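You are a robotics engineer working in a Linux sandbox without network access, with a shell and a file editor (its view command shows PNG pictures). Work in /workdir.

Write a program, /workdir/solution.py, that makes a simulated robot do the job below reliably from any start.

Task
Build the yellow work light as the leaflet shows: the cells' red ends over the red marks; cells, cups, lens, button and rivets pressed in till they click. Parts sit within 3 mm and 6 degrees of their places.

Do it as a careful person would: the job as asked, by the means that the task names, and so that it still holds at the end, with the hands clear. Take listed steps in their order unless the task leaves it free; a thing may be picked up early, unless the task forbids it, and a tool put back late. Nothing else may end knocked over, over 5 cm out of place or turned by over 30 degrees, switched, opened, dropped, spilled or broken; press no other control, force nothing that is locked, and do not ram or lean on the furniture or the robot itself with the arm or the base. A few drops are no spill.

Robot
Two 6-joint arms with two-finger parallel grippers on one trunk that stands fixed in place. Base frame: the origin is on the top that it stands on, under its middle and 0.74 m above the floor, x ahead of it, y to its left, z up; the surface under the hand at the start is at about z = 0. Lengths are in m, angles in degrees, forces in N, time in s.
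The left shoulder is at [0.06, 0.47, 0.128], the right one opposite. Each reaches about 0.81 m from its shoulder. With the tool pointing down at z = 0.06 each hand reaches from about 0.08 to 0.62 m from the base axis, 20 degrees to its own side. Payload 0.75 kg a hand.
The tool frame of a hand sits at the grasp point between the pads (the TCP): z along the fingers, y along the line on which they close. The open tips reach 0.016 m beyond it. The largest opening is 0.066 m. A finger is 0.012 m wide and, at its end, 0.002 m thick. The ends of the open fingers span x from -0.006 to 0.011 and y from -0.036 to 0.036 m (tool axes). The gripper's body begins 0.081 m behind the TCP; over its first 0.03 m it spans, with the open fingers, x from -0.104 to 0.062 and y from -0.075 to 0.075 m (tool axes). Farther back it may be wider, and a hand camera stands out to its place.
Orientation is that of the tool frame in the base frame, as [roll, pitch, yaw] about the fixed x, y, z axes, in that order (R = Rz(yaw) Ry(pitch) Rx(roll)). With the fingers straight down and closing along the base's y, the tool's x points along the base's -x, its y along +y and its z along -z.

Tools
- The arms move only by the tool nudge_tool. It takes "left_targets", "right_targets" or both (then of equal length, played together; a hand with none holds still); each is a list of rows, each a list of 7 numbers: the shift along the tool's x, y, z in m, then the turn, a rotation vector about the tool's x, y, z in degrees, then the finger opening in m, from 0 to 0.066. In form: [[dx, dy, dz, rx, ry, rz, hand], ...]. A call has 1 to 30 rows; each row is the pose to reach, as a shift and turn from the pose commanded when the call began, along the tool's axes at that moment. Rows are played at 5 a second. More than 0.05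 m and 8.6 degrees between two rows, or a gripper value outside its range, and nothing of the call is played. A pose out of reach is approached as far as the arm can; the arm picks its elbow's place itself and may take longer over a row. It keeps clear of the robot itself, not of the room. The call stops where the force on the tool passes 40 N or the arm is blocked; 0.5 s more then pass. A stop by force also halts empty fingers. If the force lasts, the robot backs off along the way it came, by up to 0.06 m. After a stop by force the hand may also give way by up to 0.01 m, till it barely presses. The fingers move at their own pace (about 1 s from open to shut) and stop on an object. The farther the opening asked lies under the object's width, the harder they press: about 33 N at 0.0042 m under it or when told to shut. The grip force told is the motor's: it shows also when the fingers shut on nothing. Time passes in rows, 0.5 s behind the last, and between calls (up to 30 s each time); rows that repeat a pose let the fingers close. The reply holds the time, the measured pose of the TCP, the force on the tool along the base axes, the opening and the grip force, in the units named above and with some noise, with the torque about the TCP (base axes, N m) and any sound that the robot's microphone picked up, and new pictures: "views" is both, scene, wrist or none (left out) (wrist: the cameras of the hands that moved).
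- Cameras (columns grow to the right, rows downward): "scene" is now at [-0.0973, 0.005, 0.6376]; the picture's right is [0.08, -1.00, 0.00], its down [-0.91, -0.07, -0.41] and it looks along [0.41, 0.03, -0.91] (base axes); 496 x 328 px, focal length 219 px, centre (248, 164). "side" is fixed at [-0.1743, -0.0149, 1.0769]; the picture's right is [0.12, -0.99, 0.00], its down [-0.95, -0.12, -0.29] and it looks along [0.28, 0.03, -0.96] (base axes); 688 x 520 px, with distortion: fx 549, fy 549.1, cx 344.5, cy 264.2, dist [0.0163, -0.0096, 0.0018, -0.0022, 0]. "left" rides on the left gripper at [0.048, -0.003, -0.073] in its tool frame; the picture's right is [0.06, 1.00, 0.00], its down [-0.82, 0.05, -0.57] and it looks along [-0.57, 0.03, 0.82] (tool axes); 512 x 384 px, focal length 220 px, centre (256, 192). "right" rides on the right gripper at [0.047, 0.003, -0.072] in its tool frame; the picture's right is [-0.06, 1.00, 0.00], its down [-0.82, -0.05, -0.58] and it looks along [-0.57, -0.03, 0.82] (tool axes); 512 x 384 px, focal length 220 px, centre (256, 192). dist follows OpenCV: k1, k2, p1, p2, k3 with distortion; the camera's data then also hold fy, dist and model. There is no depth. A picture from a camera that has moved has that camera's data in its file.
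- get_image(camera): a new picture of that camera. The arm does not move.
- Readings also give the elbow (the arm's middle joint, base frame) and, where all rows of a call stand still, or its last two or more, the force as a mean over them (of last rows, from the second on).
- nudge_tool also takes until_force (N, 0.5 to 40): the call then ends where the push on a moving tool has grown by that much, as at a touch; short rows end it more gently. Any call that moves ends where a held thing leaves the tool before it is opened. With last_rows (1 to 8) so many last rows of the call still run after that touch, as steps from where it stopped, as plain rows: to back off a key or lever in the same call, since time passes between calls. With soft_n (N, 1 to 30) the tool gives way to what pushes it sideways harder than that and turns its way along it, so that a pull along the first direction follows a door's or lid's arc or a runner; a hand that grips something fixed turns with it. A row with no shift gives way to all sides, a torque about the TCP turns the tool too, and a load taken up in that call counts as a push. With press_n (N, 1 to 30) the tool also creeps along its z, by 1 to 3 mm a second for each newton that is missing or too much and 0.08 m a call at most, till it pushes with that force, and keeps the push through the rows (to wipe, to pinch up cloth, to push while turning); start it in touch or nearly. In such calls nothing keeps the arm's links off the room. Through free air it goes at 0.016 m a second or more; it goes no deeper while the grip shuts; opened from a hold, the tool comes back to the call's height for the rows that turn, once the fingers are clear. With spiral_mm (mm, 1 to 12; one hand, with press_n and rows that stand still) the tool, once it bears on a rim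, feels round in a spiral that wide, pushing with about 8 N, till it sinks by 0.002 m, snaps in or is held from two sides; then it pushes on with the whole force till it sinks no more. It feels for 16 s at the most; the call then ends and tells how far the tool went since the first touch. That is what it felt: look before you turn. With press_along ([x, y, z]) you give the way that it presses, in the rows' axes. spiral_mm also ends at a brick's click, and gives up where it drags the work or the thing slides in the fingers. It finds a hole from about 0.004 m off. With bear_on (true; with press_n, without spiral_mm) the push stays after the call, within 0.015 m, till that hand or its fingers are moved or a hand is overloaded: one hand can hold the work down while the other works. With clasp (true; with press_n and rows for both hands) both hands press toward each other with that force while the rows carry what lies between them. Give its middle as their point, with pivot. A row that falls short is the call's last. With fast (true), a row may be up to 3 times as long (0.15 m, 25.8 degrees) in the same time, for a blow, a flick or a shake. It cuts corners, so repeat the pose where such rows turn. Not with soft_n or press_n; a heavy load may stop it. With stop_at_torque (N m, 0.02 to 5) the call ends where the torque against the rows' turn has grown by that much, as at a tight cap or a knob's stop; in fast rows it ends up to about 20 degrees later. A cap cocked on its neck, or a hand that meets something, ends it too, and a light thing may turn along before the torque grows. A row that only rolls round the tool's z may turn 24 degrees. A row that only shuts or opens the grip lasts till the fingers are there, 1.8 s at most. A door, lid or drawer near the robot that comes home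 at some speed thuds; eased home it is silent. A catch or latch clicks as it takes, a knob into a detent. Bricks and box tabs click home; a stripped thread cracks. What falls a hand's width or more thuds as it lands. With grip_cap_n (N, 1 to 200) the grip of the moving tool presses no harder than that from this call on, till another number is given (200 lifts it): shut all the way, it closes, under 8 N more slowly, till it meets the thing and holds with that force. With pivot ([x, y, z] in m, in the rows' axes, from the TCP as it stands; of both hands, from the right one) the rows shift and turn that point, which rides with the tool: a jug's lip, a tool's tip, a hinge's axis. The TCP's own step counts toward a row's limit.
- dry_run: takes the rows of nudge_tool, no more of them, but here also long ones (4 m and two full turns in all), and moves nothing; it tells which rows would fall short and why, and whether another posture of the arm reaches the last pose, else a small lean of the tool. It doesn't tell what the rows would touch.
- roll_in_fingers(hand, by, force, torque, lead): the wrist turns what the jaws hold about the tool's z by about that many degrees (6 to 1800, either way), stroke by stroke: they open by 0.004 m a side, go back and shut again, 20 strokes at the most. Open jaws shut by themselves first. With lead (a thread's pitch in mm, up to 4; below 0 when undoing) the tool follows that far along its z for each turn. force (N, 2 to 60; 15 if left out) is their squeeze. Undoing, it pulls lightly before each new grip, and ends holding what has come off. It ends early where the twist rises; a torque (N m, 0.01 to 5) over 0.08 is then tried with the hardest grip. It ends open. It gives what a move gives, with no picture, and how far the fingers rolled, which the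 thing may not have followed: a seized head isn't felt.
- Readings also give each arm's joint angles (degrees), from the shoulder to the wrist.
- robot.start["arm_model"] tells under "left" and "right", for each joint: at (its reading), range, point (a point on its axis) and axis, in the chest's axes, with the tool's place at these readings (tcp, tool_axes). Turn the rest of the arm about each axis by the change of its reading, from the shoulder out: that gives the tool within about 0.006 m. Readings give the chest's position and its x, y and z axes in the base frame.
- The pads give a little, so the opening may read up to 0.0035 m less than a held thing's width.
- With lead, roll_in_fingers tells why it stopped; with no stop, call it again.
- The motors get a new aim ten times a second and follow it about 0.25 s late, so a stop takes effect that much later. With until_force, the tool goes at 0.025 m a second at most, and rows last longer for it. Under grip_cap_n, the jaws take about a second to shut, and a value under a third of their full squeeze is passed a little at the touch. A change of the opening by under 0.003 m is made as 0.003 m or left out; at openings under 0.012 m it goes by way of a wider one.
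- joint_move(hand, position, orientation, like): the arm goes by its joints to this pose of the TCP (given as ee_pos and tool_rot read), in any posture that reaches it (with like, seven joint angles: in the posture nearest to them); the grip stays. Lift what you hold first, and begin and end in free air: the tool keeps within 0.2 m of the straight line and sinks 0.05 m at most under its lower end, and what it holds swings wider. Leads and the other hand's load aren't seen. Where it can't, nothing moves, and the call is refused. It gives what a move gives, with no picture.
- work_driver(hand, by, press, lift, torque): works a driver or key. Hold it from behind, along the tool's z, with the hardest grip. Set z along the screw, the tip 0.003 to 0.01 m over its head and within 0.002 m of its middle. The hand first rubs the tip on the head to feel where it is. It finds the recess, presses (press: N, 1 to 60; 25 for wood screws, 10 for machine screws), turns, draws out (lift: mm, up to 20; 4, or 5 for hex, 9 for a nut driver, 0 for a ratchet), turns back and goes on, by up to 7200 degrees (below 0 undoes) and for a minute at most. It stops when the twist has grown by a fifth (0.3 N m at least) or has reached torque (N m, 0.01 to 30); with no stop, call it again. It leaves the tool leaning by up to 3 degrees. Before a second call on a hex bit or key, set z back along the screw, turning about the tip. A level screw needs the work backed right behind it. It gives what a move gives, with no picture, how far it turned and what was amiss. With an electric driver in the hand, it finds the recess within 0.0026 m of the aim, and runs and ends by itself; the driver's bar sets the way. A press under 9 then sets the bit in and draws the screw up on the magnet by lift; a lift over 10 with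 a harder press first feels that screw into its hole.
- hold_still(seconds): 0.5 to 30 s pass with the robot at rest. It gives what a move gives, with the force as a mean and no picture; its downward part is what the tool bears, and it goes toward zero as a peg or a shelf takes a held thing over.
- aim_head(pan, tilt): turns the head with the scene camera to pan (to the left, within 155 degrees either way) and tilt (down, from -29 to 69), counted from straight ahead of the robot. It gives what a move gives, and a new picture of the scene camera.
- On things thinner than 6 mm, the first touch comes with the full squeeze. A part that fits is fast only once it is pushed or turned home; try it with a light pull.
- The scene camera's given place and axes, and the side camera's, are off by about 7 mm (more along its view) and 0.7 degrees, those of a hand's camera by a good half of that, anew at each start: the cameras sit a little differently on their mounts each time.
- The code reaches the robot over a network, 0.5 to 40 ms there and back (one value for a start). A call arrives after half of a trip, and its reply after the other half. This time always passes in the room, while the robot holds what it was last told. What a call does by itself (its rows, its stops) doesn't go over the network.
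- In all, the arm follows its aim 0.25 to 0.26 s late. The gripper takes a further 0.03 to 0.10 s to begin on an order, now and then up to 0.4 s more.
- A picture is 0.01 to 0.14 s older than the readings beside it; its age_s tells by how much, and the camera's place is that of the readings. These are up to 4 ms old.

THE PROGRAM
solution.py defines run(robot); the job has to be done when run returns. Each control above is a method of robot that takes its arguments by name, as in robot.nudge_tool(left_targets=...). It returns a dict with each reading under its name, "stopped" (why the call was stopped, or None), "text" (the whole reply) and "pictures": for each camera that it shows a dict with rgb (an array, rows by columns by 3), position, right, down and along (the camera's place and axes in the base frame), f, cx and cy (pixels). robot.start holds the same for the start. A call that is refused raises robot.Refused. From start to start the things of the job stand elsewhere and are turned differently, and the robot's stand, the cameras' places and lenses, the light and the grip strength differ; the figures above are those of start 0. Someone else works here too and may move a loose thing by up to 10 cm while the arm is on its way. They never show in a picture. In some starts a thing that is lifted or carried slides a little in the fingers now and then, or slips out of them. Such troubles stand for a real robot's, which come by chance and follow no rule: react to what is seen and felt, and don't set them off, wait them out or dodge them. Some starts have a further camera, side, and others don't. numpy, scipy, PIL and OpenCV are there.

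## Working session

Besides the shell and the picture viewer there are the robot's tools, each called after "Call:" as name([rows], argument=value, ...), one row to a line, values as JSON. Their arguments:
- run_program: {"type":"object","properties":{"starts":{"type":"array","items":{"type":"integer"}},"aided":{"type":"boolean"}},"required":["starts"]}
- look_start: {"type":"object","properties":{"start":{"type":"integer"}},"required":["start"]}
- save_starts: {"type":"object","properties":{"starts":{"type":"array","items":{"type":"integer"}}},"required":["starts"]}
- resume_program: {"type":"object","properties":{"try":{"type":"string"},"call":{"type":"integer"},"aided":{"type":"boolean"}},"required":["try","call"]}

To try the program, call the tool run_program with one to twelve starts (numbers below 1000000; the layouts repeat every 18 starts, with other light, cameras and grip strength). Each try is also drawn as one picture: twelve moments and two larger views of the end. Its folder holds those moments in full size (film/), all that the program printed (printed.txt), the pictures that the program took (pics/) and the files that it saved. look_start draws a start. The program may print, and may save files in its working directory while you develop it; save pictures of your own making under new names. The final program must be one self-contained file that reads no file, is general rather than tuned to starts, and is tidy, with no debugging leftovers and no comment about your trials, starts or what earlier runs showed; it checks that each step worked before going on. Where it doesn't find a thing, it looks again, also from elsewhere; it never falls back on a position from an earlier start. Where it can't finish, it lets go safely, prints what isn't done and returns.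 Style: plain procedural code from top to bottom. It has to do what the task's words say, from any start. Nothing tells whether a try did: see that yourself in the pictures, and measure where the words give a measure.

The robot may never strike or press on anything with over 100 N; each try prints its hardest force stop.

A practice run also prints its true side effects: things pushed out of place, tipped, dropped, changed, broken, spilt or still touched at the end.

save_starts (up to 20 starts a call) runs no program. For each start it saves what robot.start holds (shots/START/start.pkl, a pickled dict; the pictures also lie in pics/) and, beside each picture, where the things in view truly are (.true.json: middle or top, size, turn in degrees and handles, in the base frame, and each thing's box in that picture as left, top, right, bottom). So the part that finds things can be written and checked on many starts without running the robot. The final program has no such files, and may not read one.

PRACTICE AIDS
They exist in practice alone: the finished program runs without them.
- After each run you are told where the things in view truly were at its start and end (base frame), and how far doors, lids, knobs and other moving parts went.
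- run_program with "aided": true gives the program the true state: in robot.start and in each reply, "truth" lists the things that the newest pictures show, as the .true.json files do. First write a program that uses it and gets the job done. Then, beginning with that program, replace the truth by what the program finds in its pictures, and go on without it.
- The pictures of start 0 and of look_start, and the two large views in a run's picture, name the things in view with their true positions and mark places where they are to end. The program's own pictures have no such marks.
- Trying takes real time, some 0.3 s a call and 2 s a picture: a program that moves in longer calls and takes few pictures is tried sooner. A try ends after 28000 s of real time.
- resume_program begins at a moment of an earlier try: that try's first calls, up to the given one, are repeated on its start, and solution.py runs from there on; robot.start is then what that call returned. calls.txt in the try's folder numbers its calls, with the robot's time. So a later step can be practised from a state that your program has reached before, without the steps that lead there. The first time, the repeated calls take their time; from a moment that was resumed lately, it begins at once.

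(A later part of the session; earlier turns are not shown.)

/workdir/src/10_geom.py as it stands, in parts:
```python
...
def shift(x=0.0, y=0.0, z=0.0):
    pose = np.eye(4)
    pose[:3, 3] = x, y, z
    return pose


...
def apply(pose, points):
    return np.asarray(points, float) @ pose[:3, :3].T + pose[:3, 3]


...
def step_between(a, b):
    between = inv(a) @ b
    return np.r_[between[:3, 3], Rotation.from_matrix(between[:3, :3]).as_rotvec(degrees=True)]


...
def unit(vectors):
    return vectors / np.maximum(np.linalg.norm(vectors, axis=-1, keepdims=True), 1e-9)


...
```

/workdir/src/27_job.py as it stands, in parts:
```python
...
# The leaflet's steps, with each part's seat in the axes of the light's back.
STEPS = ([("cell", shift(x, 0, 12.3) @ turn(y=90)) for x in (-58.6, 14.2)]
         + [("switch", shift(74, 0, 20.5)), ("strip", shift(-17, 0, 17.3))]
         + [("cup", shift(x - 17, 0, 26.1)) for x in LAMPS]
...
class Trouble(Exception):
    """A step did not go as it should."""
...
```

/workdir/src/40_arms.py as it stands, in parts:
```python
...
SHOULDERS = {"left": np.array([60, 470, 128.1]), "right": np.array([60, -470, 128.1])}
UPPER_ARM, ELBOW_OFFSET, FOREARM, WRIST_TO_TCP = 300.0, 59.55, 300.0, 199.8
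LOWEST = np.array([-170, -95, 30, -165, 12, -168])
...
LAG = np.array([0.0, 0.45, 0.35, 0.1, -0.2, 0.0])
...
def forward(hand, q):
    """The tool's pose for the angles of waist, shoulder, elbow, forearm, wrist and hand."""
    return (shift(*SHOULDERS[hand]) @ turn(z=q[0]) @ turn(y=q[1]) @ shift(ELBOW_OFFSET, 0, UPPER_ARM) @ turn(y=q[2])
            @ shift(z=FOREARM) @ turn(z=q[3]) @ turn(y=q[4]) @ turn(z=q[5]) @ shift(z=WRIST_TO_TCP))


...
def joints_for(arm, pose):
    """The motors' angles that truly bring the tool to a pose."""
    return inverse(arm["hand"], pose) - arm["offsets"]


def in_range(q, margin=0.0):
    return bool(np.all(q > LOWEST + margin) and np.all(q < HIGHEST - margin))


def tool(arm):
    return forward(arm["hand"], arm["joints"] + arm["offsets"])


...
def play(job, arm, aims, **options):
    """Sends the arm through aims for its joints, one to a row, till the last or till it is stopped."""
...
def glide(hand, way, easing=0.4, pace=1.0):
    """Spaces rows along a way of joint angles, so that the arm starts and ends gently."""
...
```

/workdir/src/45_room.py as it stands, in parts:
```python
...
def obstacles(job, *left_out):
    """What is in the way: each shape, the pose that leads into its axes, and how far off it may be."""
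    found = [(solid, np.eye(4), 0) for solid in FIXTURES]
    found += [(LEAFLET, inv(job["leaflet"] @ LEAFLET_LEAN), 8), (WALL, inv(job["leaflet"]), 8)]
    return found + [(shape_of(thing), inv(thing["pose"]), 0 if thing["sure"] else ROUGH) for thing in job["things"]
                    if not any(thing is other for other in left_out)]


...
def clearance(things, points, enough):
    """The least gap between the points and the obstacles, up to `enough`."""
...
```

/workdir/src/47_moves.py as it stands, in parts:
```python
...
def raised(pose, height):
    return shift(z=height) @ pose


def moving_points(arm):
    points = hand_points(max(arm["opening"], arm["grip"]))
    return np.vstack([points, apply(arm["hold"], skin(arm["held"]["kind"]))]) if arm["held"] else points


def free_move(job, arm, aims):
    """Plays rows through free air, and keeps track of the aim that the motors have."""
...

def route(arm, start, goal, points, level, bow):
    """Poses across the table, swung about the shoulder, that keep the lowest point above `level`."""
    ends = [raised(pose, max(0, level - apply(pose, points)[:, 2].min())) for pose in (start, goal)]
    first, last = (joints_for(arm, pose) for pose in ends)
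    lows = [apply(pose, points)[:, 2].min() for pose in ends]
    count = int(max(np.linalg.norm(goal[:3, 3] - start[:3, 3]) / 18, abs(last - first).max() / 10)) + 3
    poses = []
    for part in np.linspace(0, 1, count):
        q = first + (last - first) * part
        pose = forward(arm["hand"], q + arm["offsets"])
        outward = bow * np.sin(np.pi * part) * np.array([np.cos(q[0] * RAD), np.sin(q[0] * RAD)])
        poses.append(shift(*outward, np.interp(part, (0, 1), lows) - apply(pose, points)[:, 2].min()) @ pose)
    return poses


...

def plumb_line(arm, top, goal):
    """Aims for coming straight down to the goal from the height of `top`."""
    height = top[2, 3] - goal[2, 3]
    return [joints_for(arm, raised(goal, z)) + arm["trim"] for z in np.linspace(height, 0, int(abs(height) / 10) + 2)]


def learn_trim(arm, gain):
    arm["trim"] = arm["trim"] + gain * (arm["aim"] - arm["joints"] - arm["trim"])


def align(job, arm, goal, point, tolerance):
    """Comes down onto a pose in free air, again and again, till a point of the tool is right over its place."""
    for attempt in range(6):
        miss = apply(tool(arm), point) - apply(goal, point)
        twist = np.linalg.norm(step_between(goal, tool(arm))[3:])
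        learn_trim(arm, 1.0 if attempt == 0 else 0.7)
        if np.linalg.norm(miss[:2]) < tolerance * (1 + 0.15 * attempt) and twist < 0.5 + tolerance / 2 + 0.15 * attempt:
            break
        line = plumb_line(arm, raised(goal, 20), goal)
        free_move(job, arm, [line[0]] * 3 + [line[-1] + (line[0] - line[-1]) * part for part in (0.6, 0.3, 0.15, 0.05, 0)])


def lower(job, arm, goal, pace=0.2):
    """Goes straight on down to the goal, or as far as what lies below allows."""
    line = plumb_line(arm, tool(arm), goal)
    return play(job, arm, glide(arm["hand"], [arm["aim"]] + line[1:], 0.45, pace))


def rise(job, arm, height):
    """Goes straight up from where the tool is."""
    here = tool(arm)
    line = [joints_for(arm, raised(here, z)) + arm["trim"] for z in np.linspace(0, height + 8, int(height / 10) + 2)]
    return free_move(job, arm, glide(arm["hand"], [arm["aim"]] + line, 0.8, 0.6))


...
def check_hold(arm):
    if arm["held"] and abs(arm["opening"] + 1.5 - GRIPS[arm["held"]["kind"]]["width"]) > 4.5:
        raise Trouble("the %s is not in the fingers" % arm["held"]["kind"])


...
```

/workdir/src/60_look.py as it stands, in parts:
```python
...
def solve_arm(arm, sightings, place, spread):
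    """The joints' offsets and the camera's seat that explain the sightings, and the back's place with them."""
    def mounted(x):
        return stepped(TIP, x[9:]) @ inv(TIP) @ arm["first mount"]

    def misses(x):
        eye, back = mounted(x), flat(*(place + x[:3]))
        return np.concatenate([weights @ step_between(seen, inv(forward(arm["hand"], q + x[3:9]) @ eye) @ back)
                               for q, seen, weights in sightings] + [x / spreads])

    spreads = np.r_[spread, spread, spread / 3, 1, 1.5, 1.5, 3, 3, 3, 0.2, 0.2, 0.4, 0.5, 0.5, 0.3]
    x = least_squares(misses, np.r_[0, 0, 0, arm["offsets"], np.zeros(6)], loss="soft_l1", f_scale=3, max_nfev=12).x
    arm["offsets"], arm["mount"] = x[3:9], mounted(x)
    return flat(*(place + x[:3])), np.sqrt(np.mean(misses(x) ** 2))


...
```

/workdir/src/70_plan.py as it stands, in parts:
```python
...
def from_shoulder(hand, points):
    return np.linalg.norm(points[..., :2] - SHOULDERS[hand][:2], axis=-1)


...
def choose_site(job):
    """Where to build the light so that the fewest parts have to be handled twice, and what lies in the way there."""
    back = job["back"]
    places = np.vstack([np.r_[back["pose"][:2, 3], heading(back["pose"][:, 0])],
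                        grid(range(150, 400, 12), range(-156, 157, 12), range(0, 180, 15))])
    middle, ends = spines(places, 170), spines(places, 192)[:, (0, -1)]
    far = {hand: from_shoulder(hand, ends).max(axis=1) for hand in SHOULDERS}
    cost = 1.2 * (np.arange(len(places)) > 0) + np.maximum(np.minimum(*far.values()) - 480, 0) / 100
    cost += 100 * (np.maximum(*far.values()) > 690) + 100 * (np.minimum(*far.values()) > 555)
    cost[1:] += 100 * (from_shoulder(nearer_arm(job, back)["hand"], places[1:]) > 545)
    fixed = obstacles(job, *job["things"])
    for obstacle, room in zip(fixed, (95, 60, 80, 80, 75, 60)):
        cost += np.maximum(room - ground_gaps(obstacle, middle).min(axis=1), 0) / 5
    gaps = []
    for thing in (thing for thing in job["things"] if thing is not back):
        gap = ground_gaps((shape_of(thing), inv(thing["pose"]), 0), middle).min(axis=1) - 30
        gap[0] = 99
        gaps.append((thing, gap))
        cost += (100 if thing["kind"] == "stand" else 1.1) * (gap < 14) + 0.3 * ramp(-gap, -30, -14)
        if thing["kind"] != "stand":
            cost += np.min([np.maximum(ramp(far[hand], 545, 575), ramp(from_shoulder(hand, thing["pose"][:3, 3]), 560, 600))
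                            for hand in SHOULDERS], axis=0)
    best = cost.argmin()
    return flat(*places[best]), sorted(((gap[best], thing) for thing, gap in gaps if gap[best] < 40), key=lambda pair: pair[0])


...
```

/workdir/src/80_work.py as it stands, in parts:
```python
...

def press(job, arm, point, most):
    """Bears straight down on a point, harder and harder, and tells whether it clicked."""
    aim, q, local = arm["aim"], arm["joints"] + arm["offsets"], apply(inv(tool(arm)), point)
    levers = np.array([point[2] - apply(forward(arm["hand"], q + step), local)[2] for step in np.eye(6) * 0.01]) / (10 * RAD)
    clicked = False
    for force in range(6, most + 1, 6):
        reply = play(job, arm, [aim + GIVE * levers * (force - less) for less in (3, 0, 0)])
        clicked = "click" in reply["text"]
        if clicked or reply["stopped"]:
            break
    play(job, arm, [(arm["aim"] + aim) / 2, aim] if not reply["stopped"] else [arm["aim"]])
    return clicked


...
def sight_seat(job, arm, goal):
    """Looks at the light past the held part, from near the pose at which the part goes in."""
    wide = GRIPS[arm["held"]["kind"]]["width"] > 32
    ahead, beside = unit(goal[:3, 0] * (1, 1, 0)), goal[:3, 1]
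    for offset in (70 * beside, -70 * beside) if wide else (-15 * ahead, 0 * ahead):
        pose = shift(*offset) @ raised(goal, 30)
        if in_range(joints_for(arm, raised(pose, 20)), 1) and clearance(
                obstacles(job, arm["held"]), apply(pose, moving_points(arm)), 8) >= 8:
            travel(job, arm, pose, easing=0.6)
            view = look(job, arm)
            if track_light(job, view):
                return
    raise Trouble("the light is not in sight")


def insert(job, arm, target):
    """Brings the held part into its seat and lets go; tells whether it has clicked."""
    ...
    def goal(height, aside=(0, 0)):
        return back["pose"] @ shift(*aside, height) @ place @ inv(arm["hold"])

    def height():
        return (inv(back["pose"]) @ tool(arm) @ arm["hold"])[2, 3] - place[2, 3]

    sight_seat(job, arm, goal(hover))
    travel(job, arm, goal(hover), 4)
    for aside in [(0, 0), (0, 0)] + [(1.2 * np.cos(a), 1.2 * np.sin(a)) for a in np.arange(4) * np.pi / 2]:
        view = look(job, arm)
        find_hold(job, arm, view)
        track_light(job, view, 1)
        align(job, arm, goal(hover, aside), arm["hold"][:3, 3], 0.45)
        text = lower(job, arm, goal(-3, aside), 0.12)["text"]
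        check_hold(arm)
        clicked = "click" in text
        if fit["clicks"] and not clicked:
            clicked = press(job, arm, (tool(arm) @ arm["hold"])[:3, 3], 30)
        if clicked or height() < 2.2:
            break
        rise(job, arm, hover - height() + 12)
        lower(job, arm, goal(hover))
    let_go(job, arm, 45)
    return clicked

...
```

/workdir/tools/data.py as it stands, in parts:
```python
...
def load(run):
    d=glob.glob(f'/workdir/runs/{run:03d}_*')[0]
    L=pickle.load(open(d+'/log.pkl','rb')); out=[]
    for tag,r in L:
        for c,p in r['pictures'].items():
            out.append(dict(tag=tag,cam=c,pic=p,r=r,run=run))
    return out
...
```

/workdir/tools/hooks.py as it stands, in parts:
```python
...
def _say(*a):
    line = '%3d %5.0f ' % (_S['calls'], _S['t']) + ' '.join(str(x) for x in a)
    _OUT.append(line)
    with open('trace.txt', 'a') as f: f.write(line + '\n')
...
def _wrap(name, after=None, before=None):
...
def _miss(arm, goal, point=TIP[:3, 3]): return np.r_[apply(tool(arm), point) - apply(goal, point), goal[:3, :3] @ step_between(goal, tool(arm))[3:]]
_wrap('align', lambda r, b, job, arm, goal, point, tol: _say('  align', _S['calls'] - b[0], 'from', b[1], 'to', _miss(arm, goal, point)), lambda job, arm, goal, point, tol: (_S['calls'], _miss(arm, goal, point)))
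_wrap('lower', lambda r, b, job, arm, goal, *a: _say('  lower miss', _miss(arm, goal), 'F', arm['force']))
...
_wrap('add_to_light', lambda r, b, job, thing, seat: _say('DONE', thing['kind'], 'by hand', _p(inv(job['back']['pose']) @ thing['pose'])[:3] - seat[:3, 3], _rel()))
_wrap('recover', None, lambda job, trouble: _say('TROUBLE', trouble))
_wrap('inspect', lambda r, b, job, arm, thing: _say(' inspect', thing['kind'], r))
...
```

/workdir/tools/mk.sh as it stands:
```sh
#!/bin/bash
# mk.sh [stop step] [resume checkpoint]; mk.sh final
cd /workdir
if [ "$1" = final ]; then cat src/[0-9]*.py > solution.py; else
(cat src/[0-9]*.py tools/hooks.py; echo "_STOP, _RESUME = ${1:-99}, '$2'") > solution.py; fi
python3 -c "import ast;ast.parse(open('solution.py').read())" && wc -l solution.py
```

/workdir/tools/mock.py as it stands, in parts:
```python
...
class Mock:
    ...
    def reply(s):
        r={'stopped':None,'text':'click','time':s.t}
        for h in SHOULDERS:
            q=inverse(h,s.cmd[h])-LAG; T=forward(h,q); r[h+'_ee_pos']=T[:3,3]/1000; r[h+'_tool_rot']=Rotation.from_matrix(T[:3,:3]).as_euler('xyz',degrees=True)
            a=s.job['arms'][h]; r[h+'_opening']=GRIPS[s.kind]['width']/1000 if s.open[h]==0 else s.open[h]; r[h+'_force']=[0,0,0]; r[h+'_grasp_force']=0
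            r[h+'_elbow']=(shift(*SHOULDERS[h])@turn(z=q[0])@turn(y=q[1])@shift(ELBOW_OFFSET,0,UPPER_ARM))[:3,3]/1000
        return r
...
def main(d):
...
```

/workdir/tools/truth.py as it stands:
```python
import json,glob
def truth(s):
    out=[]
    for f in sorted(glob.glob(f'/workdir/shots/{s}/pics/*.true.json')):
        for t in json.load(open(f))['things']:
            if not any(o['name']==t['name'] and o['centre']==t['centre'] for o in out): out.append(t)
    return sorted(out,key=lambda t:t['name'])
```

```bash
cd /workdir; cat runs/013*/trace.txt | cut -c1-230
```

```text
  3     8  stock leaf [483.3 -36.5  -1.5] back(313,-36) front(359,-292) stand(247,241) strip(282,-372) lens(420,110) cell(86,138) cell(156,42) button(377,220) switch(165,150) cup(45,-251) cup(183,-346) cup(455,-352) cup(418,-111) 
  5    18   mount score 0.89
  6    18   solve right 1 misfit 0.38 off [-1.1  0.7 -0.9  2.   1.7  0.3] mount [ 0.3  0.5  0.   0.3 -0.1 -0.1] back [324.4 -32.  -95.9] 0.1s
  9    27   solve right 2 misfit 0.36 off [-0.  -0.1  0.5  2.   0.8 -0.7] mount [ 0.9  0.7  0.2  0.4 -0.5 -0.4] back [315.2 -28.5 -93.8] 0.1s
 11    31   solve right 3 misfit 1.09 off [-1.1  0.1  0.2  1.4  1.3 -3.5] mount [-0.4  1.5 -0.2  0.5  0.2 -0.3] back [324.7 -36.1 -91.6] 0.1s
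 13    37   solve right 4 misfit 1.68 off [-1.1 -0.3  0.7  1.3  1.7 -5.5] mount [-0.4  0.1  0.7  0.3  0.3  0. ] back [322.5 -40.  -89.9] 0.1s
 15    41   solve right 5 misfit 5.38 off [-1.1  0.6 -0.4  1.5  0.2 -4.1] mount [ 1.3  0.7  0.3  0.3 -1.   0.9] back [329.5 -28.3 -92.8] 0.1s
 17    46   solve right 6 misfit 1.26 off [-0.  -0.1  0.4  1.3  1.4 -5. ] mount [-0.3  0.7 -0.1  0.3  0.1  0. ] back [316.2 -32.4 -89.4] 0.1s
 19    49   solve right 7 misfit 5.71 off [-1.   0.6 -0.6  1.3  0.5 -3.7] mount [ 1.5  0.4  0.2  0.1 -0.9  0.8] back [329.3 -28.4 -92.9] 0.1s
 21    55  stock leaf [483.3 -36.5  -1.5] front(359,-292) stand(247,241) strip(282,-372) lens(420,110) cell(86,138) cell(156,42) button(377,220) switch(165,150) cup(45,-251) cup(183,-346) cup(455,-352) cup(418,-111) rivet(331,325)
 23    60   solve right 1 misfit 0.51 off [-1.4  1.  -1.4  2.1  2.1 -1.7] mount [ 0.4  0.6  0.1  0.4 -0.2 -0.2] back [325.9 -33.2 -94.2] 0.0s
 26    70   solve right 2 misfit 0.64 off [-0.8 -0.2  0.6  1.6  1.6 -4.7] mount [-0.3  0.9  0.2  0.5  0.1  0. ] back [319.5 -36.6 -90.5] 0.1s
 28    73   solve right 3 misfit 2.73 off [-1.5  0.7 -0.8  1.9  1.1 -3.4] mount [-0.   0.9 -0.3  0.3 -0.2  0.4] back [328.9 -31.6 -92.9] 0.1s
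 30    77   solve right 4 misfit 0.90 off [-0.4  0.1  0.2  1.4  1.6 -4.7] mount [ 0.1  1.   0.1  0.4  0.1 -0. ] back [318.6 -33.9 -90. ] 0.1s
 32    83   solve right 5 misfit 3.78 off [-1.3  0.8 -0.9  1.6  1.1 -4.1] mount [-0.1  0.8 -0.1  0.3 -0.1  0.4] back [329.6 -30.7 -92.1] 0.1s
 34    89   solve right 6 misfit 1.41 off [-0.2 -0.   0.4  1.5  1.5 -4.7] mount [-0.1  1.   0.   0.5  0.1  0. ] back [317.1 -33.3 -90. ] 0.2s
 36    92   solve right 7 misfit 3.86 off [-1.3  0.7 -0.8  1.5  1.2 -4.3] mount [-0.   0.7 -0.2  0.1  0.   0.2] back [329.  -31.7 -91.6] 0.2s
 38    98  stock leaf [483.3 -36.5  -1.5] front(359,-292) stand(247,241) strip(282,-372) lens(420,110) cell(86,138) cell(156,42) button(377,220) switch(165,150) cup(45,-251) cup(183,-346) cup(455,-352) cup(418,-111) rivet(331,325)
 40   103   solve right 1 misfit 0.23 off [-0.   0.1  0.2  2.4  1.8 -0.1] mount [ 0.   0.1  0.   0.1 -0.  -0. ] back [311.1 -30.8 -94.5] 0.0s
 43   112   solve right 2 misfit 1.07 off [-1.3  0.4 -0.3  1.4  1.6 -3.1] mount [-0.1  1.8  0.6  0.8  0.1 -0.1] back [326.9 -36.2 -92.5] 0.1s
 45   116   solve right 3 misfit 0.91 off [-0.8 -0.   0.4  1.5  1.5 -4.5] mount [-0.1  1.1  0.1  0.5  0.1 -0. ] back [321.8 -36.1 -90.7] 0.1s
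 47   120   solve right 4 misfit 1.24 off [-0.  -0.   0.4  1.5  1.4 -4.5] mount [-0.2  1.3 -0.2  0.5  0.1  0. ] back [315.8 -32.4 -89.9] 0.1s
 49   125   solve right 5 misfit 1.84 off [-0.   0.   0.3  1.5  1.4 -4.6] mount [-0.2  1.  -0.1  0.4  0.1  0. ] back [315.8 -32.  -89.8] 0.1s
 51   130   solve right 6 misfit 2.02 off [-1.4  0.5 -0.2  1.5  1.4 -4.9] mount [-0.6  1.3 -0.6  0.3  0.2  0. ] back [327.4 -35.9 -90.8] 0.1s
 53   134   solve right 7 misfit 1.71 off [-0.   0.   0.3  1.4  1.4 -4.9] mount [-0.1  0.8 -0.2  0.3  0.1  0. ] back [316.  -32.1 -89.5] 0.2s
 53   134  site [222. -36.  15.] [(34, 'cell', False)]
 55   140   fit cell r28 s0.23 n20 step [ 0.1 14.7  6.9 -2.3  0.  -0. ] at [144.   39.4  -0.1 140.3] 0.2s
 55   140   fit stand r28 s0.55 n84 step [   9.4    7.8   -0.9   -1.1    0.  -179.9] at [242.6 253.9  -0.9 -89.9] 0.1s
 55   140   fit cell r28 s0.23 n20 step [ 0.1 14.7  6.9 -2.3  0.  -0. ] at [144.   39.4  -0.1 140.3] 0.2s
 55   140   fit switch r28 s0.91 n45 step [-8.7  1.  -0.1  0.  -0.  11.8] at [159.4 155.2  -0.1  11.8] 0.2s
 57   144   fit cell r28 s0.28 n23 step [ 0.  14.5  6.6 -2.6  0.  -0. ] at [144.3  39.3  -0.  140.6] 0.1s
 57   144   fit cell r28 s0.94 n77 step [ 0.   6.3 12.4 -1.3  0.  -0. ] at [ 75.2 142.3  -0.  151.3] 0.1s
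 57   144   fit cell r28 s0.28 n23 step [ 0.  14.5  6.6 -2.6  0.  -0. ] at [144.3  39.3  -0.  140.6] 0.1s
 57   144  inspect cell False
 57   144  site [222. -36.  15.] []
 57   144  plan back cost 1.2 right open 66 tool [316.  -28.6  20.  180.    0.  -89.5] -> [218.6 -36.9  20.  180.    0.   15. ] 0.0s
 59   148   fit back r6 s0.90 n264 step [-0.2 -0.5  0.2 -0.2 -0.1 -0. ] at [315.6 -32.    0.2 -89.5] 0.0s
 59   148   align 0 from [-0.6 -0.9 -6.4 -0.7  0.1 -0.3] to [-0.6 -0.9 -6.4 -0.7  0.1 -0.3]
 60   150   lower miss [ 0.9  1.7  7.7  0.7 -0.4  0.3] F [1.  2.7 5. ]
 61   151 TROUBLE the fingers did not get round the back
 61   151  site [222. -36.  15.] []
 61   151  plan back cost 1.2 right open 66 tool [315.6 -28.4  20.2 179.8  -0.1 -89.5] -> [218.6 -36.9  20.  180.    0.   15. ] 0.0s
 63   154   fit back r6 s0.91 n260 step [ 0.3 -0.   0.1 -0.  -0.   0. ] at [315.5 -32.3   0.3 -89.4] 0.0s
 63   154   align 0 from [ 0.3 -0.4  0.8  0.1 -0.1  0.2] to [ 0.3 -0.4  0.8  0.1 -0.1  0.2]
 64   156   lower miss [ 0.6  0.1  0.5  0.1 -0.1 -0.1] F [1.  2.4 4.5]
 65   157   grip 55.4 32.9
 67   159   hold True  step [-0.2  0.   0.4 -0.1 -0.7 -0. ] open 55.4
 69   165   hold True  step [ 0.  0.  0. -0.  0.  0.] open 55.4
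 69   165   align 0 from [ 0.8 -1.4 -0.9 -0.3 -0.2 -0.2] to [ 0.8 -1.4 -0.9 -0.3 -0.2 -0.2]
 70   166   lower miss [ 0.5  0.8  2.   0.1 -0.   0.4] F [0.2 2.2 6. ]
 73   169   fit back r6 s0.92 n264 step [ 0.  -1.3  0.8  0.2 -0.   0.1] at [222.9 -36.4   0.8  15.5] 0.0s
 77   182   mount score 0.87
 78   183   solve left 1 misfit 0.36 off [ 0.  -0.4  1.1 -0.8  1.5 -0.3] mount [-0.1 -0.5 -0.1 -0.3  0.   0. ] back [223.9 -39.8  15.5] 0.0s
 81   191   solve left 2 misfit 0.79 off [ 0.1  0.1  0.1 -0.9  1.9 -0.4] mount [-0.2 -0.4 -0.1 -0.1  0.1  0.1] back [224.  -41.   15.6] 0.1s
 83   195   solve left 3 misfit 0.81 off [ 0.2  0.1  0.1 -1.   1.8  0. ] mount [-0.3 -0.3 -0.1  0.   0.1  0.1] back [224.3 -41.2  15.3] 0.1s
 85   200   solve left 4 misfit 0.81 off [ 0.2  0.1  0.2 -1.1  1.8  0. ] mount [-0.3 -0.3 -0.1  0.   0.1  0.1] back [224.2 -41.   15.3] 0.1s
 87   204   solve left 5 misfit 0.81 off [ 0.2  0.1  0.2 -1.   1.7  0.5] mount [-0.3 -0.2  0.1  0.1  0.1  0.1] back [224.7 -40.9  14.8] 0.1s
 89   209   solve left 6 misfit 0.87 off [ 0.2  0.   0.2 -1.   1.7  0.5] mount [-0.3 -0.3  0.2  0.1  0.1  0.1] back [224.7 -40.9  14.8] 0.1s
 91   213   solve left 7 misfit 0.85 off [ 0.2  0.1  0.1 -1.   1.7  0.5] mount [-0.4 -0.2  0.1  0.1  0.1  0.1] back [224.7 -41.2  14.8] 0.2s
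 91   213 STEP 0 cell
 93   218   fit cell r28 s0.83 n69 step [-0.2  1.4 -5.8  0.5 -0.  -0. ] at [ 79.6 138.3   0.1 150.8] 0.1s
 93   218  inspect cell True
 93   218  plan cell cost 2.7 left open 29 tool [ 82.6 136.6  20.1 180.   -0.  150.8] -> [164.7 -57.   23.3 180.    0.   14.8] 0.1s
 96   225   fit cell r6 s0.77 n67 step [-0.   0.3  0.4  0.1  0.   0. ] at [ 79.  138.2   0.2 150.7] 0.0s
 97   227   align 1 from [ 2.2 -0.4  2.3 -0.2 -1.1 -0.1] to [ 0.9 -0.7  0.5 -0.2  0.3  0.1]
 98   229   lower miss [ 1.1  0.1 -0.3  0.1 -0.2  0.3] F [-0.1 -2.7  5.4]
 99   230   grip 16.8 33.8
101   231   hold True  step [-0.2 -0.1  1.2  0.   1.3  0.2] open 16.8
104   238   fit back r6 s0.93 n90 step [ 0.1 -0.2 -0.1  0.   0.  -0. ] at [224.9 -41.4  -0.1  14.7] 0.0s
106   241   hold True  step [-0.1  0.   0.1 -0.   0.1 -0.1] open 16.8
106   241   track [ 0.2  0.  -0.4 -0.  -0.   0. ]
107   243   align 1 from [ 1.9 -0.2  0.6 -0.  -0.7  0.4] to [-0.4 -0.2  1.5  0.  -0.1 -0.1]
108   245   lower miss [-0.6 -0.3  7.5 -0.5 -0.2 -0.1] F [-0.1 -1.   8.9]
109   246    TEXT heard: snap
109   246     moved [-0.5  0.3 -4.7  0.2  0.4 -0.1] F [-0.6  7.  12. ] open 16.8
110   247     moved [-0.5  0.3 -4.7  0.2  0.4 -0.1] F [ 2.1 -7.7 17. ] open 16.8
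111   248     moved [-0.5  0.3 -4.7  0.2  0.4 -0.1] F [-2.  11.3 19.2] open 16.8
112   250     moved [-0.5  0.3 -4.7  0.2  0.4 -0.1] F [-3.3 13.7 24.2] open 16.8
113   251     moved [-0.6  0.2 -5.1  0.1  0.3 -0.2] F [-0.2 -0.6 29.8] open 16.8
114   252     moved [-0.3  0.3 -5.1  0.2  0.3 -0.1] F [-1.4  2.3  5.7] open 17.1
114   252   press False
118   256 DONE cell by hand [-0.8  0.2 -0.6] back [0.232, -0.038, 0.022] 14.0 | cell[-58.9  -0.8  13. ] y0 t4
118   256   fit back r6 s0.88 n176 step [-0.   2.   0.3 -0.1 -0.1 -0.8] at [224.5 -39.4  -0.2  13.9] 0.0s
118   256 STEP 1 cell
121   264  stock leaf [486.6 -32.7  -1.5] front(363,-288) stand(243,254) strip(285,-368) lens(423,114) button(381,223) switch(159,155) cup(49,-247) cup(186,-343) cup(459,-349) cup(421,-108) rivet(335,329) rivet(86,347) rivet(325,1
124   272   fit cell r28 s0.80 n67 step [ -0.3   9.5   2.2 178.5   0.   -0. ] at [105.7  70.3   0.3 -40.5] 0.1s
124   272  inspect cell True
124   272  plan cell cost 3.1 left open 29 tool [ 108.4   68.1   20.3 -180.     0.   139.5] -> [ 241.6  -35.1   23.2 -179.9    0.1 -166.1] 0.2s
127   280   fit cell r6 s0.82 n70 step [ 0.1 -0.2 -0.5  0.2  0.   0. ] at [105.2  70.4   0.2 -40.7] 0.0s
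127   280   align 0 from [-0.5 -0.3  0.4 -0.  -0.6 -0. ] to [-0.5 -0.3  0.4 -0.  -0.6 -0. ]
128   281   lower miss [ 1.   0.   0.6 -0.1 -0.2  0. ] F [ 0.3 -2.5  5.1]
129   283   grip 17.1 32.6
131   284   hold True  step [-0.6 -0.2  1.1  0.  -0.2  0.1] open 17.1
133   288   fit back r6 s0.80 n97 step [-0.1  0.  -0.2  0.2  0.1 -0. ] at [224.4 -39.4  -0.3  13.9] 0.0s
135   291   hold True  step [-0.4  0.   0.3 -0.   0.1 -0.2] open 17.1
135   291   track [-0.1  0.2 -0.3 -0.  -0.   0. ]
138   298   align 3 from [-0.2  0.5 -1.3  0.5 -0.1 -0. ] to [-0.2  0.2 -0.7  0.3  0.2 -0. ]
139   300   lower miss [ 0.4 -1.   9.  -0.8 -0.5 -0.2] F [ 0.6 -2.8  9.7]
140   301     moved [ 0.1  0.4 -3.2  0.2  0.   0.3] F [-3.4  5.4  8.3] open 17.1
141   302    TEXT heard: snap
141   302     moved [-0.   0.6 -6.6  0.3  0.2  0.4] F [-0.8  4.6  9.9] open 17.1
142   303     moved [-0.1  0.5 -6.7  0.3  0.2  0.4] F [ 2.8 -9.1 20.1] open 17.1
143   304     moved [-0.2  0.5 -6.7  0.3  0.2  0.4] F [ 0.4 -4.8 23.6] open 17.1
144   305     moved [-0.2  0.6 -6.8  0.3  0.2  0.4] F [-2.1  5.2 23.5] open 17.1
145   306     moved [-0.   0.7 -6.7  0.3  0.2  0.4] F [-0.6  0.3  2.4] open 17.1
145   306   press False
149   310 DONE cell by hand [ 0.3 -0.4 -0.6] back [0.232, -0.036, 0.022] 15.0 | cell[14.3 -0.7 13. ] y0 t27; cell[-58.9   0.3  13. ] y0 t4
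149   310   fit back r6 s0.86 n213 step [0.8 1.6 0.6 0.  0.1 0.5] at [224.6 -37.5  -0.   14.5] 0.0s
149   310 STEP 2 switch
151   315   fit switch r28 s0.88 n139 step [  2.7  -5.1  -0.3   0.1   0.1 179.5] at [ 163.1  150.7   -0.4 -168.8] 0.2s
151   315  inspect switch True
151   315  plan switch cost 1.4 left open 27 tool [ 166.5  151.4   22.6 -180.    -0.  -168.8] -> [ 299.7  -18.2   43.3  179.9   -0.1 -165.5] 0.0s
153   320   fit switch r6 s0.92 n108 step [-0.2  0.  -1.1 -0.   0.1  0.1] at [ 163.2  150.7   -1.5 -168.7] 0.0s
154   322   align 1 from [-1.3 -0.5  1.7 -0.  -0.1 -0.5] to [ 0.1  0.3 -0.2 -0.3 -0.1 -0.1]
155   324   lower miss [ 0.2 -0.9  0.9  0.2  0.   0.4] F [ 1.5 -2.3  4.8]
156   325   grip 14.8 32.6
158   326   hold True  step [ 0.  -0.1  0.6 -0.  -0.9 -0. ] open 14.8
160   330   fit back r6 s0.84 n65 step [-0.1  0.3 -0.3 -0.1 -0.1  0. ] at [224.5 -37.2  -0.3  14.5] 0.0s
162   333   hold True  step [ 0.4  0.  -0.9  0.  -0.4  0. ] open 14.8
162   333   track [-0.  -0.5 -0.2  0.   0.  -0. ]
168   346   align 6 from [-0.7 -0.1  0.1  0.5 -0.3 -0. ] to [-0.1 -0.2 -0.  -0.1  0.   0.1]
169   347   lower miss [ 0.  -0.5  8.2 -0.7 -0.1  0.2] F [  4.7 -10.7  12.6]
171   350   lower miss [-0.2  0.6 -1.2 -0.4  0.2  0.2] F [  5.9 -11.2   2.5]
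172   350   hold True  step [-0.1  0.   0.3 -0.1 -0.1  0.1] open 14.8
172   350   track [-0.4  1.5 -0.3 -0.  -0.   0.4]
177   361   align 5 from [ 0.7 -1.1 -1.4 -0.2  0.2 -0.3] to [-0.8  0.  -0.4  0.   0.  -0.1]
178   362   lower miss [-0.  -1.   8.5 -0.5 -0.3 -0. ] F [ 5.1 -9.7 12.9]
180   365   lower miss [-0.8  0.9 -1.1  0.1  0.  -0.1] F [-2.9  7.3 -1. ]
181   366   hold True  step [ 0.2 -0.  -0.4 -0.  -0.2 -0.1] open 14.8
181   366   track [ 0.1 -0.1 -0.1 -0.   0.   0. ]
184   372   align 3 from [-2.2  0.4 -0.6  0.2 -0.2 -0.1] to [ 0.3 -0.5  2.4 -0.2 -0.1  0.3]
185   373   lower miss [-0.5 -0.3  4.1 -0.1 -0.  -0.1] F [ 2.6 -6.   8.4]
189   378 DONE switch by hand [ 0.7 -0.2  1.1] back [0.232, -0.035, 0.022] 16.0 | board[73.8 -0.3 34. ] y-180 t0; cell[13.6  0.3 13. ] y0 t27; cell[-59.2   0.3  13. ] y-1 t4
189   378   fit back r6 s0.83 n238 step [0.  0.6 0.7 0.2 0.2 0.4] at [223.9 -35.8  -0.1  15.4] 0.1s
189   378 STEP 3 strip
189   378 END cpu 26
```

```bash
cd /workdir; python3 - <<'E'
import pickle
s=pickle.load(open('shots/0/start.pkl','rb')); m=s['arm_model']['left']
for j in (m['joints'] if isinstance(m,dict) and 'joints' in m else m): print(j if not isinstance(j,dict) else (j['at'],j['range']))
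E
cat > /tmp/dbg.py <<'E'
import sys; sys.path.insert(0,'/workdir/tools')
import mock
from mock import *
f=mock.travel; seen=[]
def travel(job,arm,goal,margin=10,easing=.4):
    try: f(job,arm,goal,margin,easing)
    except Trouble:
        if len(seen)<1:
            seen.append(1)
            start,points,around=tool(arm),moving_points(arm),obstacles(job,arm['held'])
            print('from',arm['joints'],start[:3,3],'to',joints_for(arm,goal),goal[:3,3],margin)
            for level in (12,30,45,58,72,100):
                poses=route(arm,start,raised(goal,10),points,max(level,margin),0); way=np.array([joints_for(arm,raised(p,10))+LAG for p in poses])
                print(level,way.min(0),way.max(0),abs(np.diff(way,axis=0)).max(),np.array([clearance(around,apply(p,points),20) for p in poses]))
        raise
mock.travel=travel
mock.main(glob.glob(f'/workdir/runs/01[01]_start{int(sys.argv[1])+18}')[0])
E
export OMP_NUM_THREADS=1 OPENBLAS_NUM_THREADS=1; for n in 0 9; do python3 /tmp/dbg.py $n 2>&1 | grep -v Trying | head -9 | cut -c1-250; done
```

```text
at
range
point
axis
slides
tcp
tool_axes
from [85. 42. 66.  4. 43. -8.] [110. 157.  50.] to [  97.   -7.  146. -111.   34.  -45.] [ 120. -104.  106.] 10
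12 [  85.  -10.   66. -103.   32.  -54.] [ 97.  41. 145.   4.  44.  -7.] 7.940731352944454 [ 20.  20.  20.  20.  20.  20.  -6. -11.  -7.   2.   6.  -1.   3.  20.  20.  20.  20.]
30 [  85.  -10.   66. -103.   32.  -54.] [ 97.  41. 145.   4.  44.  -7.] 7.940731352944454 [ 20.  20.  20.  20.  20.  20.  -6. -11.  -7.   2.   6.  -1.   3.  20.  20.  20.  20.]
45 [  85.  -10.   64. -103.   32.  -54.] [ 97.  40. 145.   4.  46.  -7.] 7.928372709915351 [ 20.  20.  20.  20.  20.  20.  -2. -12.  -6.   5.   9.  -1.   7.  20.  20.  20.  20.]
58 [  85.  -10.   63. -103.   32.  -54.] [ 97.  40. 145.   4.  48.  -7.] 7.920511224860746 [ 20.  20.  20.  20.  20.  20.   3. -13.  -5.   7.   9.  -0.   7.  20.  20.  20.  20.]
72 [  85.  -11.   61. -100.   32.  -57.] [ 97.  39. 145.   4.  50.  -7.] 7.801059228449617 [20. 20. 20. 20. 20. 20.  5. -3. -5.  8.  9. -1.  6. 20. 20. 20. 20.]
100 [ 85. -16.  58. -89.  31. -70.] [ 97.  38. 142.   3.  55.  -7.] 7.128158056221665 [20. 20. 20. 20. 20. 20.  9. -3. -2. 10. 13.  4. 10. 20. 20. 20. 20.]
Not done: the rivet.
0 sim438 cpu16 [222. -36.  15.] views40 bacR1 views38 celL3 celL3 swiL1 strR3 cupR1 cupR1 cupR1 cupR1 froR2 lenL8 butL4 rivL6 rivR10 [no clear way] rivR10 [no clear way] rivR10 [no clear way] rivR10 [no clear way] rivR10 [no clear way]
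from [-64.  40.  32.   0. 109. -64.] [289.   2. 211.] to [  7. -24. 107.  -0.  96.   7.] [290. 498. 260.] 10
12 [-64. -23.  26.   0.  96. -64.] [  7.  43. 104.   0. 113.   7.] 6.188552489835175 [20 20 20 20 20 20 20 20 20 20 20 20 20 20 20 20 20 20 20 20 20 20 20 20 20 20 20 20 20 20]
30 [-64. -23.  26.   0.  96. -64.] [  7.  43. 104.   0. 113.   7.] 6.188552489835175 [20 20 20 20 20 20 20 20 20 20 20 20 20 20 20 20 20 20 20 20 20 20 20 20 20 20 20 20 20 20]
45 [-64. -23.  26.   0.  96. -64.] [  7.  43. 104.   0. 113.   7.] 6.188552489835175 [20 20 20 20 20 20 20 20 20 20 20 20 20 20 20 20 20 20 20 20 20 20 20 20 20 20 20 20 20 20]
58 [-64. -23.  26.   0.  96. -64.] [  7.  43. 104.   0. 113.   7.] 6.188552489835175 [20 20 20 20 20 20 20 20 20 20 20 20 20 20 20 20 20 20 20 20 20 20 20 20 20 20 20 20 20 20]
72 [-64. -23.  26.   0.  96. -64.] [  7.  43. 104.   0. 113.   7.] 6.188552489835175 [20 20 20 20 20 20 20 20 20 20 20 20 20 20 20 20 20 20 20 20 20 20 20 20 20 20 20 20 20 20]
100 [-64. -23.  26.   0.  96. -64.] [  7.  43. 104.   0. 113.   7.] 6.188552489835175 [20 20 20 20 20 20 20 20 20 20 20 20 20 20 20 20 20 20 20 20 20 20 20 20 20 20 20 20 20 20]
Not done: the light's back could not be made ready.
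Traceback (most recent call last):
```

```bash
cd /workdir; python3 - <<'E'
import pickle,numpy as np
s=pickle.load(open('shots/0/start.pkl','rb')); m=s['arm_model']['left']; print(np.array(m['range']).round(0).tolist(), m['at'])
E
python3 - <<'E'
s=open('/workdir/src/47_moves.py').read()
a=s.index('def route'); b=s.index('def plumb_line')
s=s[:a]+'''def within_reach(arm, pose):
    """Draws a pose toward the shoulder as far as it takes to keep the elbow bent."""
    inward = unit((SHOULDERS[arm["hand"]] - apply(pose, (0, 0, -WRIST_TO_TCP))) * (1, 1, 0))
    for _ in range(30):
        if joints_for(arm, pose)[2] > LOWEST[2] + 1:
            break
        pose = shift(*3 * inward) @ pose
    return pose


def route(arm, start, goal, points, level, bow):
    """Poses across the table, swung about the shoulder and bowed aside, with the lowest point above `level`."""
    ends = [within_reach(arm, raised(pose, max(0, level - apply(pose, points)[:, 2].min()))) for pose in (start, goal)]
    first, last = (joints_for(arm, pose) for pose in ends)
    lows = [apply(pose, points)[:, 2].min() for pose in ends]
    count = int(max((np.linalg.norm(goal[:3, 3] - start[:3, 3]) + np.linalg.norm(bow)) / 18, abs(last - first).max() / 10)) + 3
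    poses = []
    for part in np.linspace(0, 1, count):
        pose = forward(arm["hand"], first + (last - first) * part + arm["offsets"])
        lift = np.interp(part, (0, 1), lows) - apply(pose, points)[:, 2].min()
        poses.append(within_reach(arm, shift(*np.multiply(bow, np.sin(np.pi * part)), lift) @ pose))
    return poses


def find_route(job, arm, goal, margin):
    """The lowest clear way to above the goal, as aims for the joints, or None."""
    start, points, around = tool(arm), moving_points(arm), obstacles(job, arm["held"])
    margin = min([margin] + [clearance(around, apply(raised(pose, 150), points), margin + 1) - 1 for pose in (start, goal)])
    bows = [(0, 0)] + [(size * np.cos(a), size * np.sin(a)) for size in (50, 110) for a in np.arange(4) * np.pi / 2]
    for bow in bows:
        for level in (12, 30, 45, 58, 72, 100, 150) if bow == (0, 0) else (72, 130):
            poses = route(arm, start, raised(goal, 10), points, max(level, margin), bow)
            way = [joints_for(arm, within_reach(arm, raised(pose, 10))) + LAG for pose in poses]
            if all(in_range(q, -2) for q in way) and abs(np.diff(way, axis=0)).max() < 40 and clearance(
                    around, np.vstack([apply(pose, points) for pose in poses[1:-1]]), margin) >= margin:
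                return way
    return None


def travel(job, arm, goal, margin=10, easing=0.3):
    """Goes up, across, and straight down to the goal."""
    way = find_route(job, arm, goal, margin)
    if way is None:
        raise Trouble("no clear way")
    arm["trim"] = LAG
    descent = plumb_line(arm, forward(arm["hand"], way[-1] + arm["offsets"] - LAG), goal)
    free_move(job, arm, glide(arm["hand"], [arm["aim"], way[0]], 0.8) + glide(arm["hand"], way, 0.7)
              + glide(arm["hand"], [way[-1]] + descent[1:], easing))
    check_hold(arm)


'''+s[b:]
s=s.replace('''    return [joints_for(arm, raised(goal, z)) + arm["trim"] for z in np.linspace(height, 0, int(abs(height) / 10) + 2)]''','''    return [joints_for(arm, within_reach(arm, raised(goal, z))) + arm["trim"] for z in np.linspace(height, 0, int(abs(height) / 10) + 2)]''')
a=s.index('def learn_trim'); b=s.index('def lower')
s=s[:a]+'''def learn_trim(arm, gain):
    arm["trim"] = arm["trim"] + gain * (arm["aim"] - arm["joints"] - arm["trim"])


def align(job, arm, goal, point, tolerance):
    """Comes down onto a pose in free air, again and again, till a point of the tool is right over its place."""
    for attempt in range(5):
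        miss = apply(tool(arm), point) - apply(goal, point)
        twist = np.linalg.norm(step_between(goal, tool(arm))[3:])
        overshot = attempt == 0 and forward(arm["hand"], arm["aim"] - arm["trim"])[2, 3] - forward(arm["hand"], arm["joints"])[2, 3] > 3
        learn_trim(arm, 0 if overshot else 1 if attempt == 0 else 0.7)
        if not overshot and np.linalg.norm(miss[:2]) < tolerance * (1 + 0.25 * attempt) and twist < 0.5 + tolerance / 2 + 0.2 * attempt:
            break
        line = plumb_line(arm, raised(goal, 20), goal)
        free_move(job, arm, [line[0]] * 3 + [line[-1] + (line[0] - line[-1]) * part for part in (0.6, 0.3, 0.15, 0.05, 0)])


'''+s[b:]
s=s.replace('''    line = [joints_for(arm, raised(here, z)) + arm["trim"] for z in np.linspace(0, height + 8''','''    line = [joints_for(arm, within_reach(arm, raised(here, z))) + arm["trim"] for z in np.linspace(0, height + 8''')
open('/workdir/src/47_moves.py','w').write(s)

s=open('/workdir/src/60_look.py').read()
s=s.replace('''    x = least_squares(misses, np.r_[0, 0, 0, arm["offsets"], np.zeros(6)], loss="soft_l1", f_scale=3, max_nfev=12).x
''','''    x = least_squares(misses, least_squares(misses, np.zeros(15), method="lm").x, loss="soft_l1", f_scale=2, x_scale="jac", max_nfev=15).x
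''')
open('/workdir/src/60_look.py','w').write(s)

s=open('/workdir/src/80_work.py').read()
s=s.replace('''    for offset in (70 * beside, -70 * beside) if wide else (-15 * ahead, 0 * ahead):
        pose = shift(*offset) @ raised(goal, 30)
        if in_range(joints_for(arm, raised(pose, 20)), 1) and clearance(''','''    sides = sorted((70 * beside, -70 * beside), key=lambda offset: from_shoulder(arm["hand"], goal[:3, 3] + offset))
    for offset in sides if wide else [-15 * ahead, 0 * ahead] + sides:
        pose = within_reach(arm, shift(*offset) @ raised(goal, 30))
        if in_range(joints_for(arm, pose)) and clearance(''')
s=s.replace('"click" in reply["text"]','clicked_in(reply)').replace('''        text = lower(job, arm, goal(-3, aside), 0.12)["text"]
        check_hold(arm)
        clicked = "click" in text
''','''        clicked = clicked_in(lower(job, arm, goal(-2, aside), 0.12))
        check_hold(arm)
        if not clicked and not fit["clicks"] and height() > 2:
            clicked = clicked_in(feel(job, arm))
''').replace('''def press(job''','''def clicked_in(reply):
    return any(sound in str(reply.get("heard", "")) for sound in ("snap", "click"))


def feel(job, arm):
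    """Feels round in a small spiral for the way in."""
    down = tool(arm)[2, :3] * -1
    reply = play(job, arm, [arm["aim"]] * 2, press_n=8, spiral_mm=3, press_along=down.tolist())
    arm["aim"] = arm["joints"] + arm["trim"]
    return reply


def press(job''')
s=s.replace("0.45)","0.6)")
open('/workdir/src/80_work.py','w').write(s)
s=open('/workdir/src/27_job.py').read()
s=s.replace("shift(74, 0, 20.5)","shift(74, 0, 21.7)").replace("shift(x, 0, 12.3)","shift(x, 0, 12.6)")
open('/workdir/src/27_job.py','w').write(s)
s=open('/workdir/tools/mock.py').read()
s=s.replace("'text':'click'","'text':'click','heard':'snap'")
open('/workdir/tools/mock.py','w').write(s)
s=open('/workdir/tools/hooks.py').read()
s=s.replace("'to', _miss(arm, goal, point))","'to', _miss(arm, goal, point), 'trim', np.round(arm['trim'] * 100).astype(int))")
s=s.replace("_wrap('recover'","_wrap('feel', lambda r, b, job, arm: _say('  feel moved', _miss(arm, b), 'F', arm['force'], [k for k in r if not k.startswith(('left', 'right', 'chest', 'head', 'time', 'text', 'pict', 'stopped'))]), lambda job, arm: tool(arm))\n_wrap('recover'")
open('/workdir/tools/hooks.py','w').write(s)
E
export OMP_NUM_THREADS=1 OPENBLAS_NUM_THREADS=1; (python3 tools/mock.py 0 1 2 3 4 5 6 7 8 & python3 tools/mock.py 9 10 11 12 13 14 15 16 17; wait) 2>&1 | grep -v Trying | cut -c1-300
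```

```text
[[-175.0, 175.0], [-104.0, 70.0], [0.0, 0.0], [2.0, 178.0], [-175.0, 175.0], [-105.0, 126.0], [-175.0, 175.0]] [53.07, 21.84, 0.0, 63.08, 0.14, 96.0, 52.62]
9 sim571 cpu22 [222.  36. 165.] views54 rivR6 rivR4 bacR2 views53 celL2 celL3 swiL1 strR1 cupR1 cupR1 cupR1 cupR1 froR3 lenL7 butR5 rivL12 rivL2 rivR10 rivR15 rivR2 rivL10
10 sim544 cpu17 [222. -36.  15.] views41 celR2 bacR2 views38 celL3 celR3 swiL4 strR1 cupR1 cupR1 cupR1 cupR1 froR1 lenL8 butL5 rivR14 rivL3 rivR13 rivR11 rivL9
Not done: the cup.
11 sim326 cpu14 [222. -36.  15.] views41 cupR2 butR2 cupR2 bacR2 views38 celL2 celL3 swiL1 strR2 cupR1 cupR1 cupR1 [no clear way] [no clear way] [no clear way] [no clear way] [no clear way] [no clear way]
0 sim540 cpu59 [222. -36.  15.] views40 bacR1 views38 celL2 celL3 swiL1 strR3 cupR1 cupR1 cupR1 cupR1 froR2 lenL8 butL4 rivL6 rivR10 rivL3 [the rivet cannot be gripped] rivL20 rivR15 rivL10 rivL9
12 sim608 cpu41 [222. -36.  15.] views55 strL18 bacL3 views53 celL2 celL3 swiL2 strR2 cupR1 cupL1 cupL1 cupR3 froR1 lenL8 butL4 rivL3 rivR13 rivL2 rivR13 rivL5 rivL9 rivL3 rivL10
Not done: the rivet.
13 sim439 cpu15 [222.  36. -15.] views54 lenL3 bacL1 views38 celL10 celL3 swiL1 strR1 cupR1 cupL1 cupR4 cupR1 froR1 lenL8 butL4 rivL13 [no clear way] [no clear way] [no clear way] [no clear way] [no clear way] [no clear way]
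14 sim493 cpu15 [222.  36. 165.] views53 bacL1 views38 celL2 celL3 swiR1 strL2 cupR1 cupR1 cupR1 cupR1 froR1 lenR8 butL5 rivL15 rivR17 rivL9 rivL2 rivL9
15 sim562 cpu39 [222. -36.  15.] views42 cupL5 bacL1 views53 celL3 celL3 swiR1 strR2 cupR2 cupR1 cupR1 cupR1 froR2 lenL9 butL5 rivL5 rivL4 rivR13 rivR12 rivL3 rivL10 rivL14
16 sim529 cpu13 [222.  36. -15.] views53 rivL6 bacL1 views38 celL2 celL6 swiL1 strR1 cupR1 cupR1 cupR1 cupL1 froR1 lenR10 butL4 rivL13 rivL9 rivL9 rivL10
17 sim508 cpu12 [ 222.  -36. -165.] views49 bacR1 views38 celL6 celL3 swiL1 strR1 cupR0 cupR0 cupL1 cupR1 froR1 lenL8 butL7 rivL10 rivL12 rivL13 rivR13
Not done: the rivet.
1 sim421 cpu140 [150.  60. -90.] views54 bacR2 views51 celL4 celL2 swiL5 strR5 cupR2 cupR2 cupR1 cupR1 froR1 lenL8 butR6 rivL10 [the rivet cannot be gripped] [the rivet cannot be gripped] [the rivet cannot be gripped] [the rivet cannot be gripped] [the rivet cannot be gripped] [the rivet cannot be g
2 sim578 cpu56 [222. -36.  15.] views49 strL7 bacL2 views53 celL4 celL3 swiL1 strR1 cupL1 cupR1 cupR1 cupR2 froR1 lenL8 butL5 rivL2 rivL3 rivR12 rivL2 rivR15 rivL9 rivL9
3 sim573 cpu20 [244. 138.   4.] views54 views9 celL2 celL2 swiL2 strL5 cupL2 cupL1 cupL1 cupL1 froR2 froL1 lenR2 lenL8 butL4 rivL11 rivL3 rivL9 rivL1 rivL9 rivR14
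4 sim667 cpu22 [222. -36.  15.] views53 bacL4 views53 celL3 celL3 swiL1 strR1 cupR1 cupL1 cupL1 cupR1 froR1 lenL8 butL5 rivL3 rivL2 rivR12 rivR13 [no clear way] rivR15 [no clear way] rivR13 [no clear way] rivL2 rivR12 rivL9 rivL9
5 sim538 cpu17 [222.  36. 165.] views49 strL2 bacL1 views38 celL3 celL3 swiL8 strL1 cupR1 cupR1 cupR1 cupR2 froR1 lenL8 butL5 rivL11 rivL4 rivR10 rivL9 rivL11
6 sim541 cpu26 [222.  36. 165.] views36 bacL1 views38 celL2 celL3 swiL1 strR1 cupR1 cupR1 cupL1 cupR1 froR1 lenL10 butL5 rivL15 rivL2 rivR14 rivL3 rivL9 rivL16
7 sim596 cpu19 [258. 156. 165.] views53 bacL2 views4 celL2 celL3 swiL3 strR2 strL2 cupL0 cupL0 cupL1 cupL1 froR2 froL1 lenL8 butL5 rivL17 rivL2 rivL14 rivL4 rivL9 rivR9
8 sim569 cpu18 [222. -36.  15.] views50 rivR2 bacR2 views38 celL3 celL3 swiR1 strR5 cupR1 cupR1 cupR1 cupR3 froR1 lenR8 butL5 rivL2 rivL3 rivR10 rivR12 rivR9 rivL10
```

```bash
cd /workdir; sed -i 's/grid(range(150, 400, 12)/grid(range(154, 400, 12)/; s/ramp(far\[hand\], 545, 575)/ramp(far[hand], 552, 580)/; s/(95, 60, 80, 80, 75, 60)/(110, 60, 80, 80, 75, 60)/; s/(np.minimum(\*far.values()) > 555)/(np.minimum(*far.values()) > 560)/' src/70_plan.py
sed -i 's/^LOWEST = .*/LOWEST = np.array([-170, -98, 30, -170, 12, -172])/; s/^HIGHEST = .*/HIGHEST = np.array([170, 67, 174, 170, 123, 172])/' src/40_arms.py
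tools/mk.sh
```

```text
1710 solution.py
```

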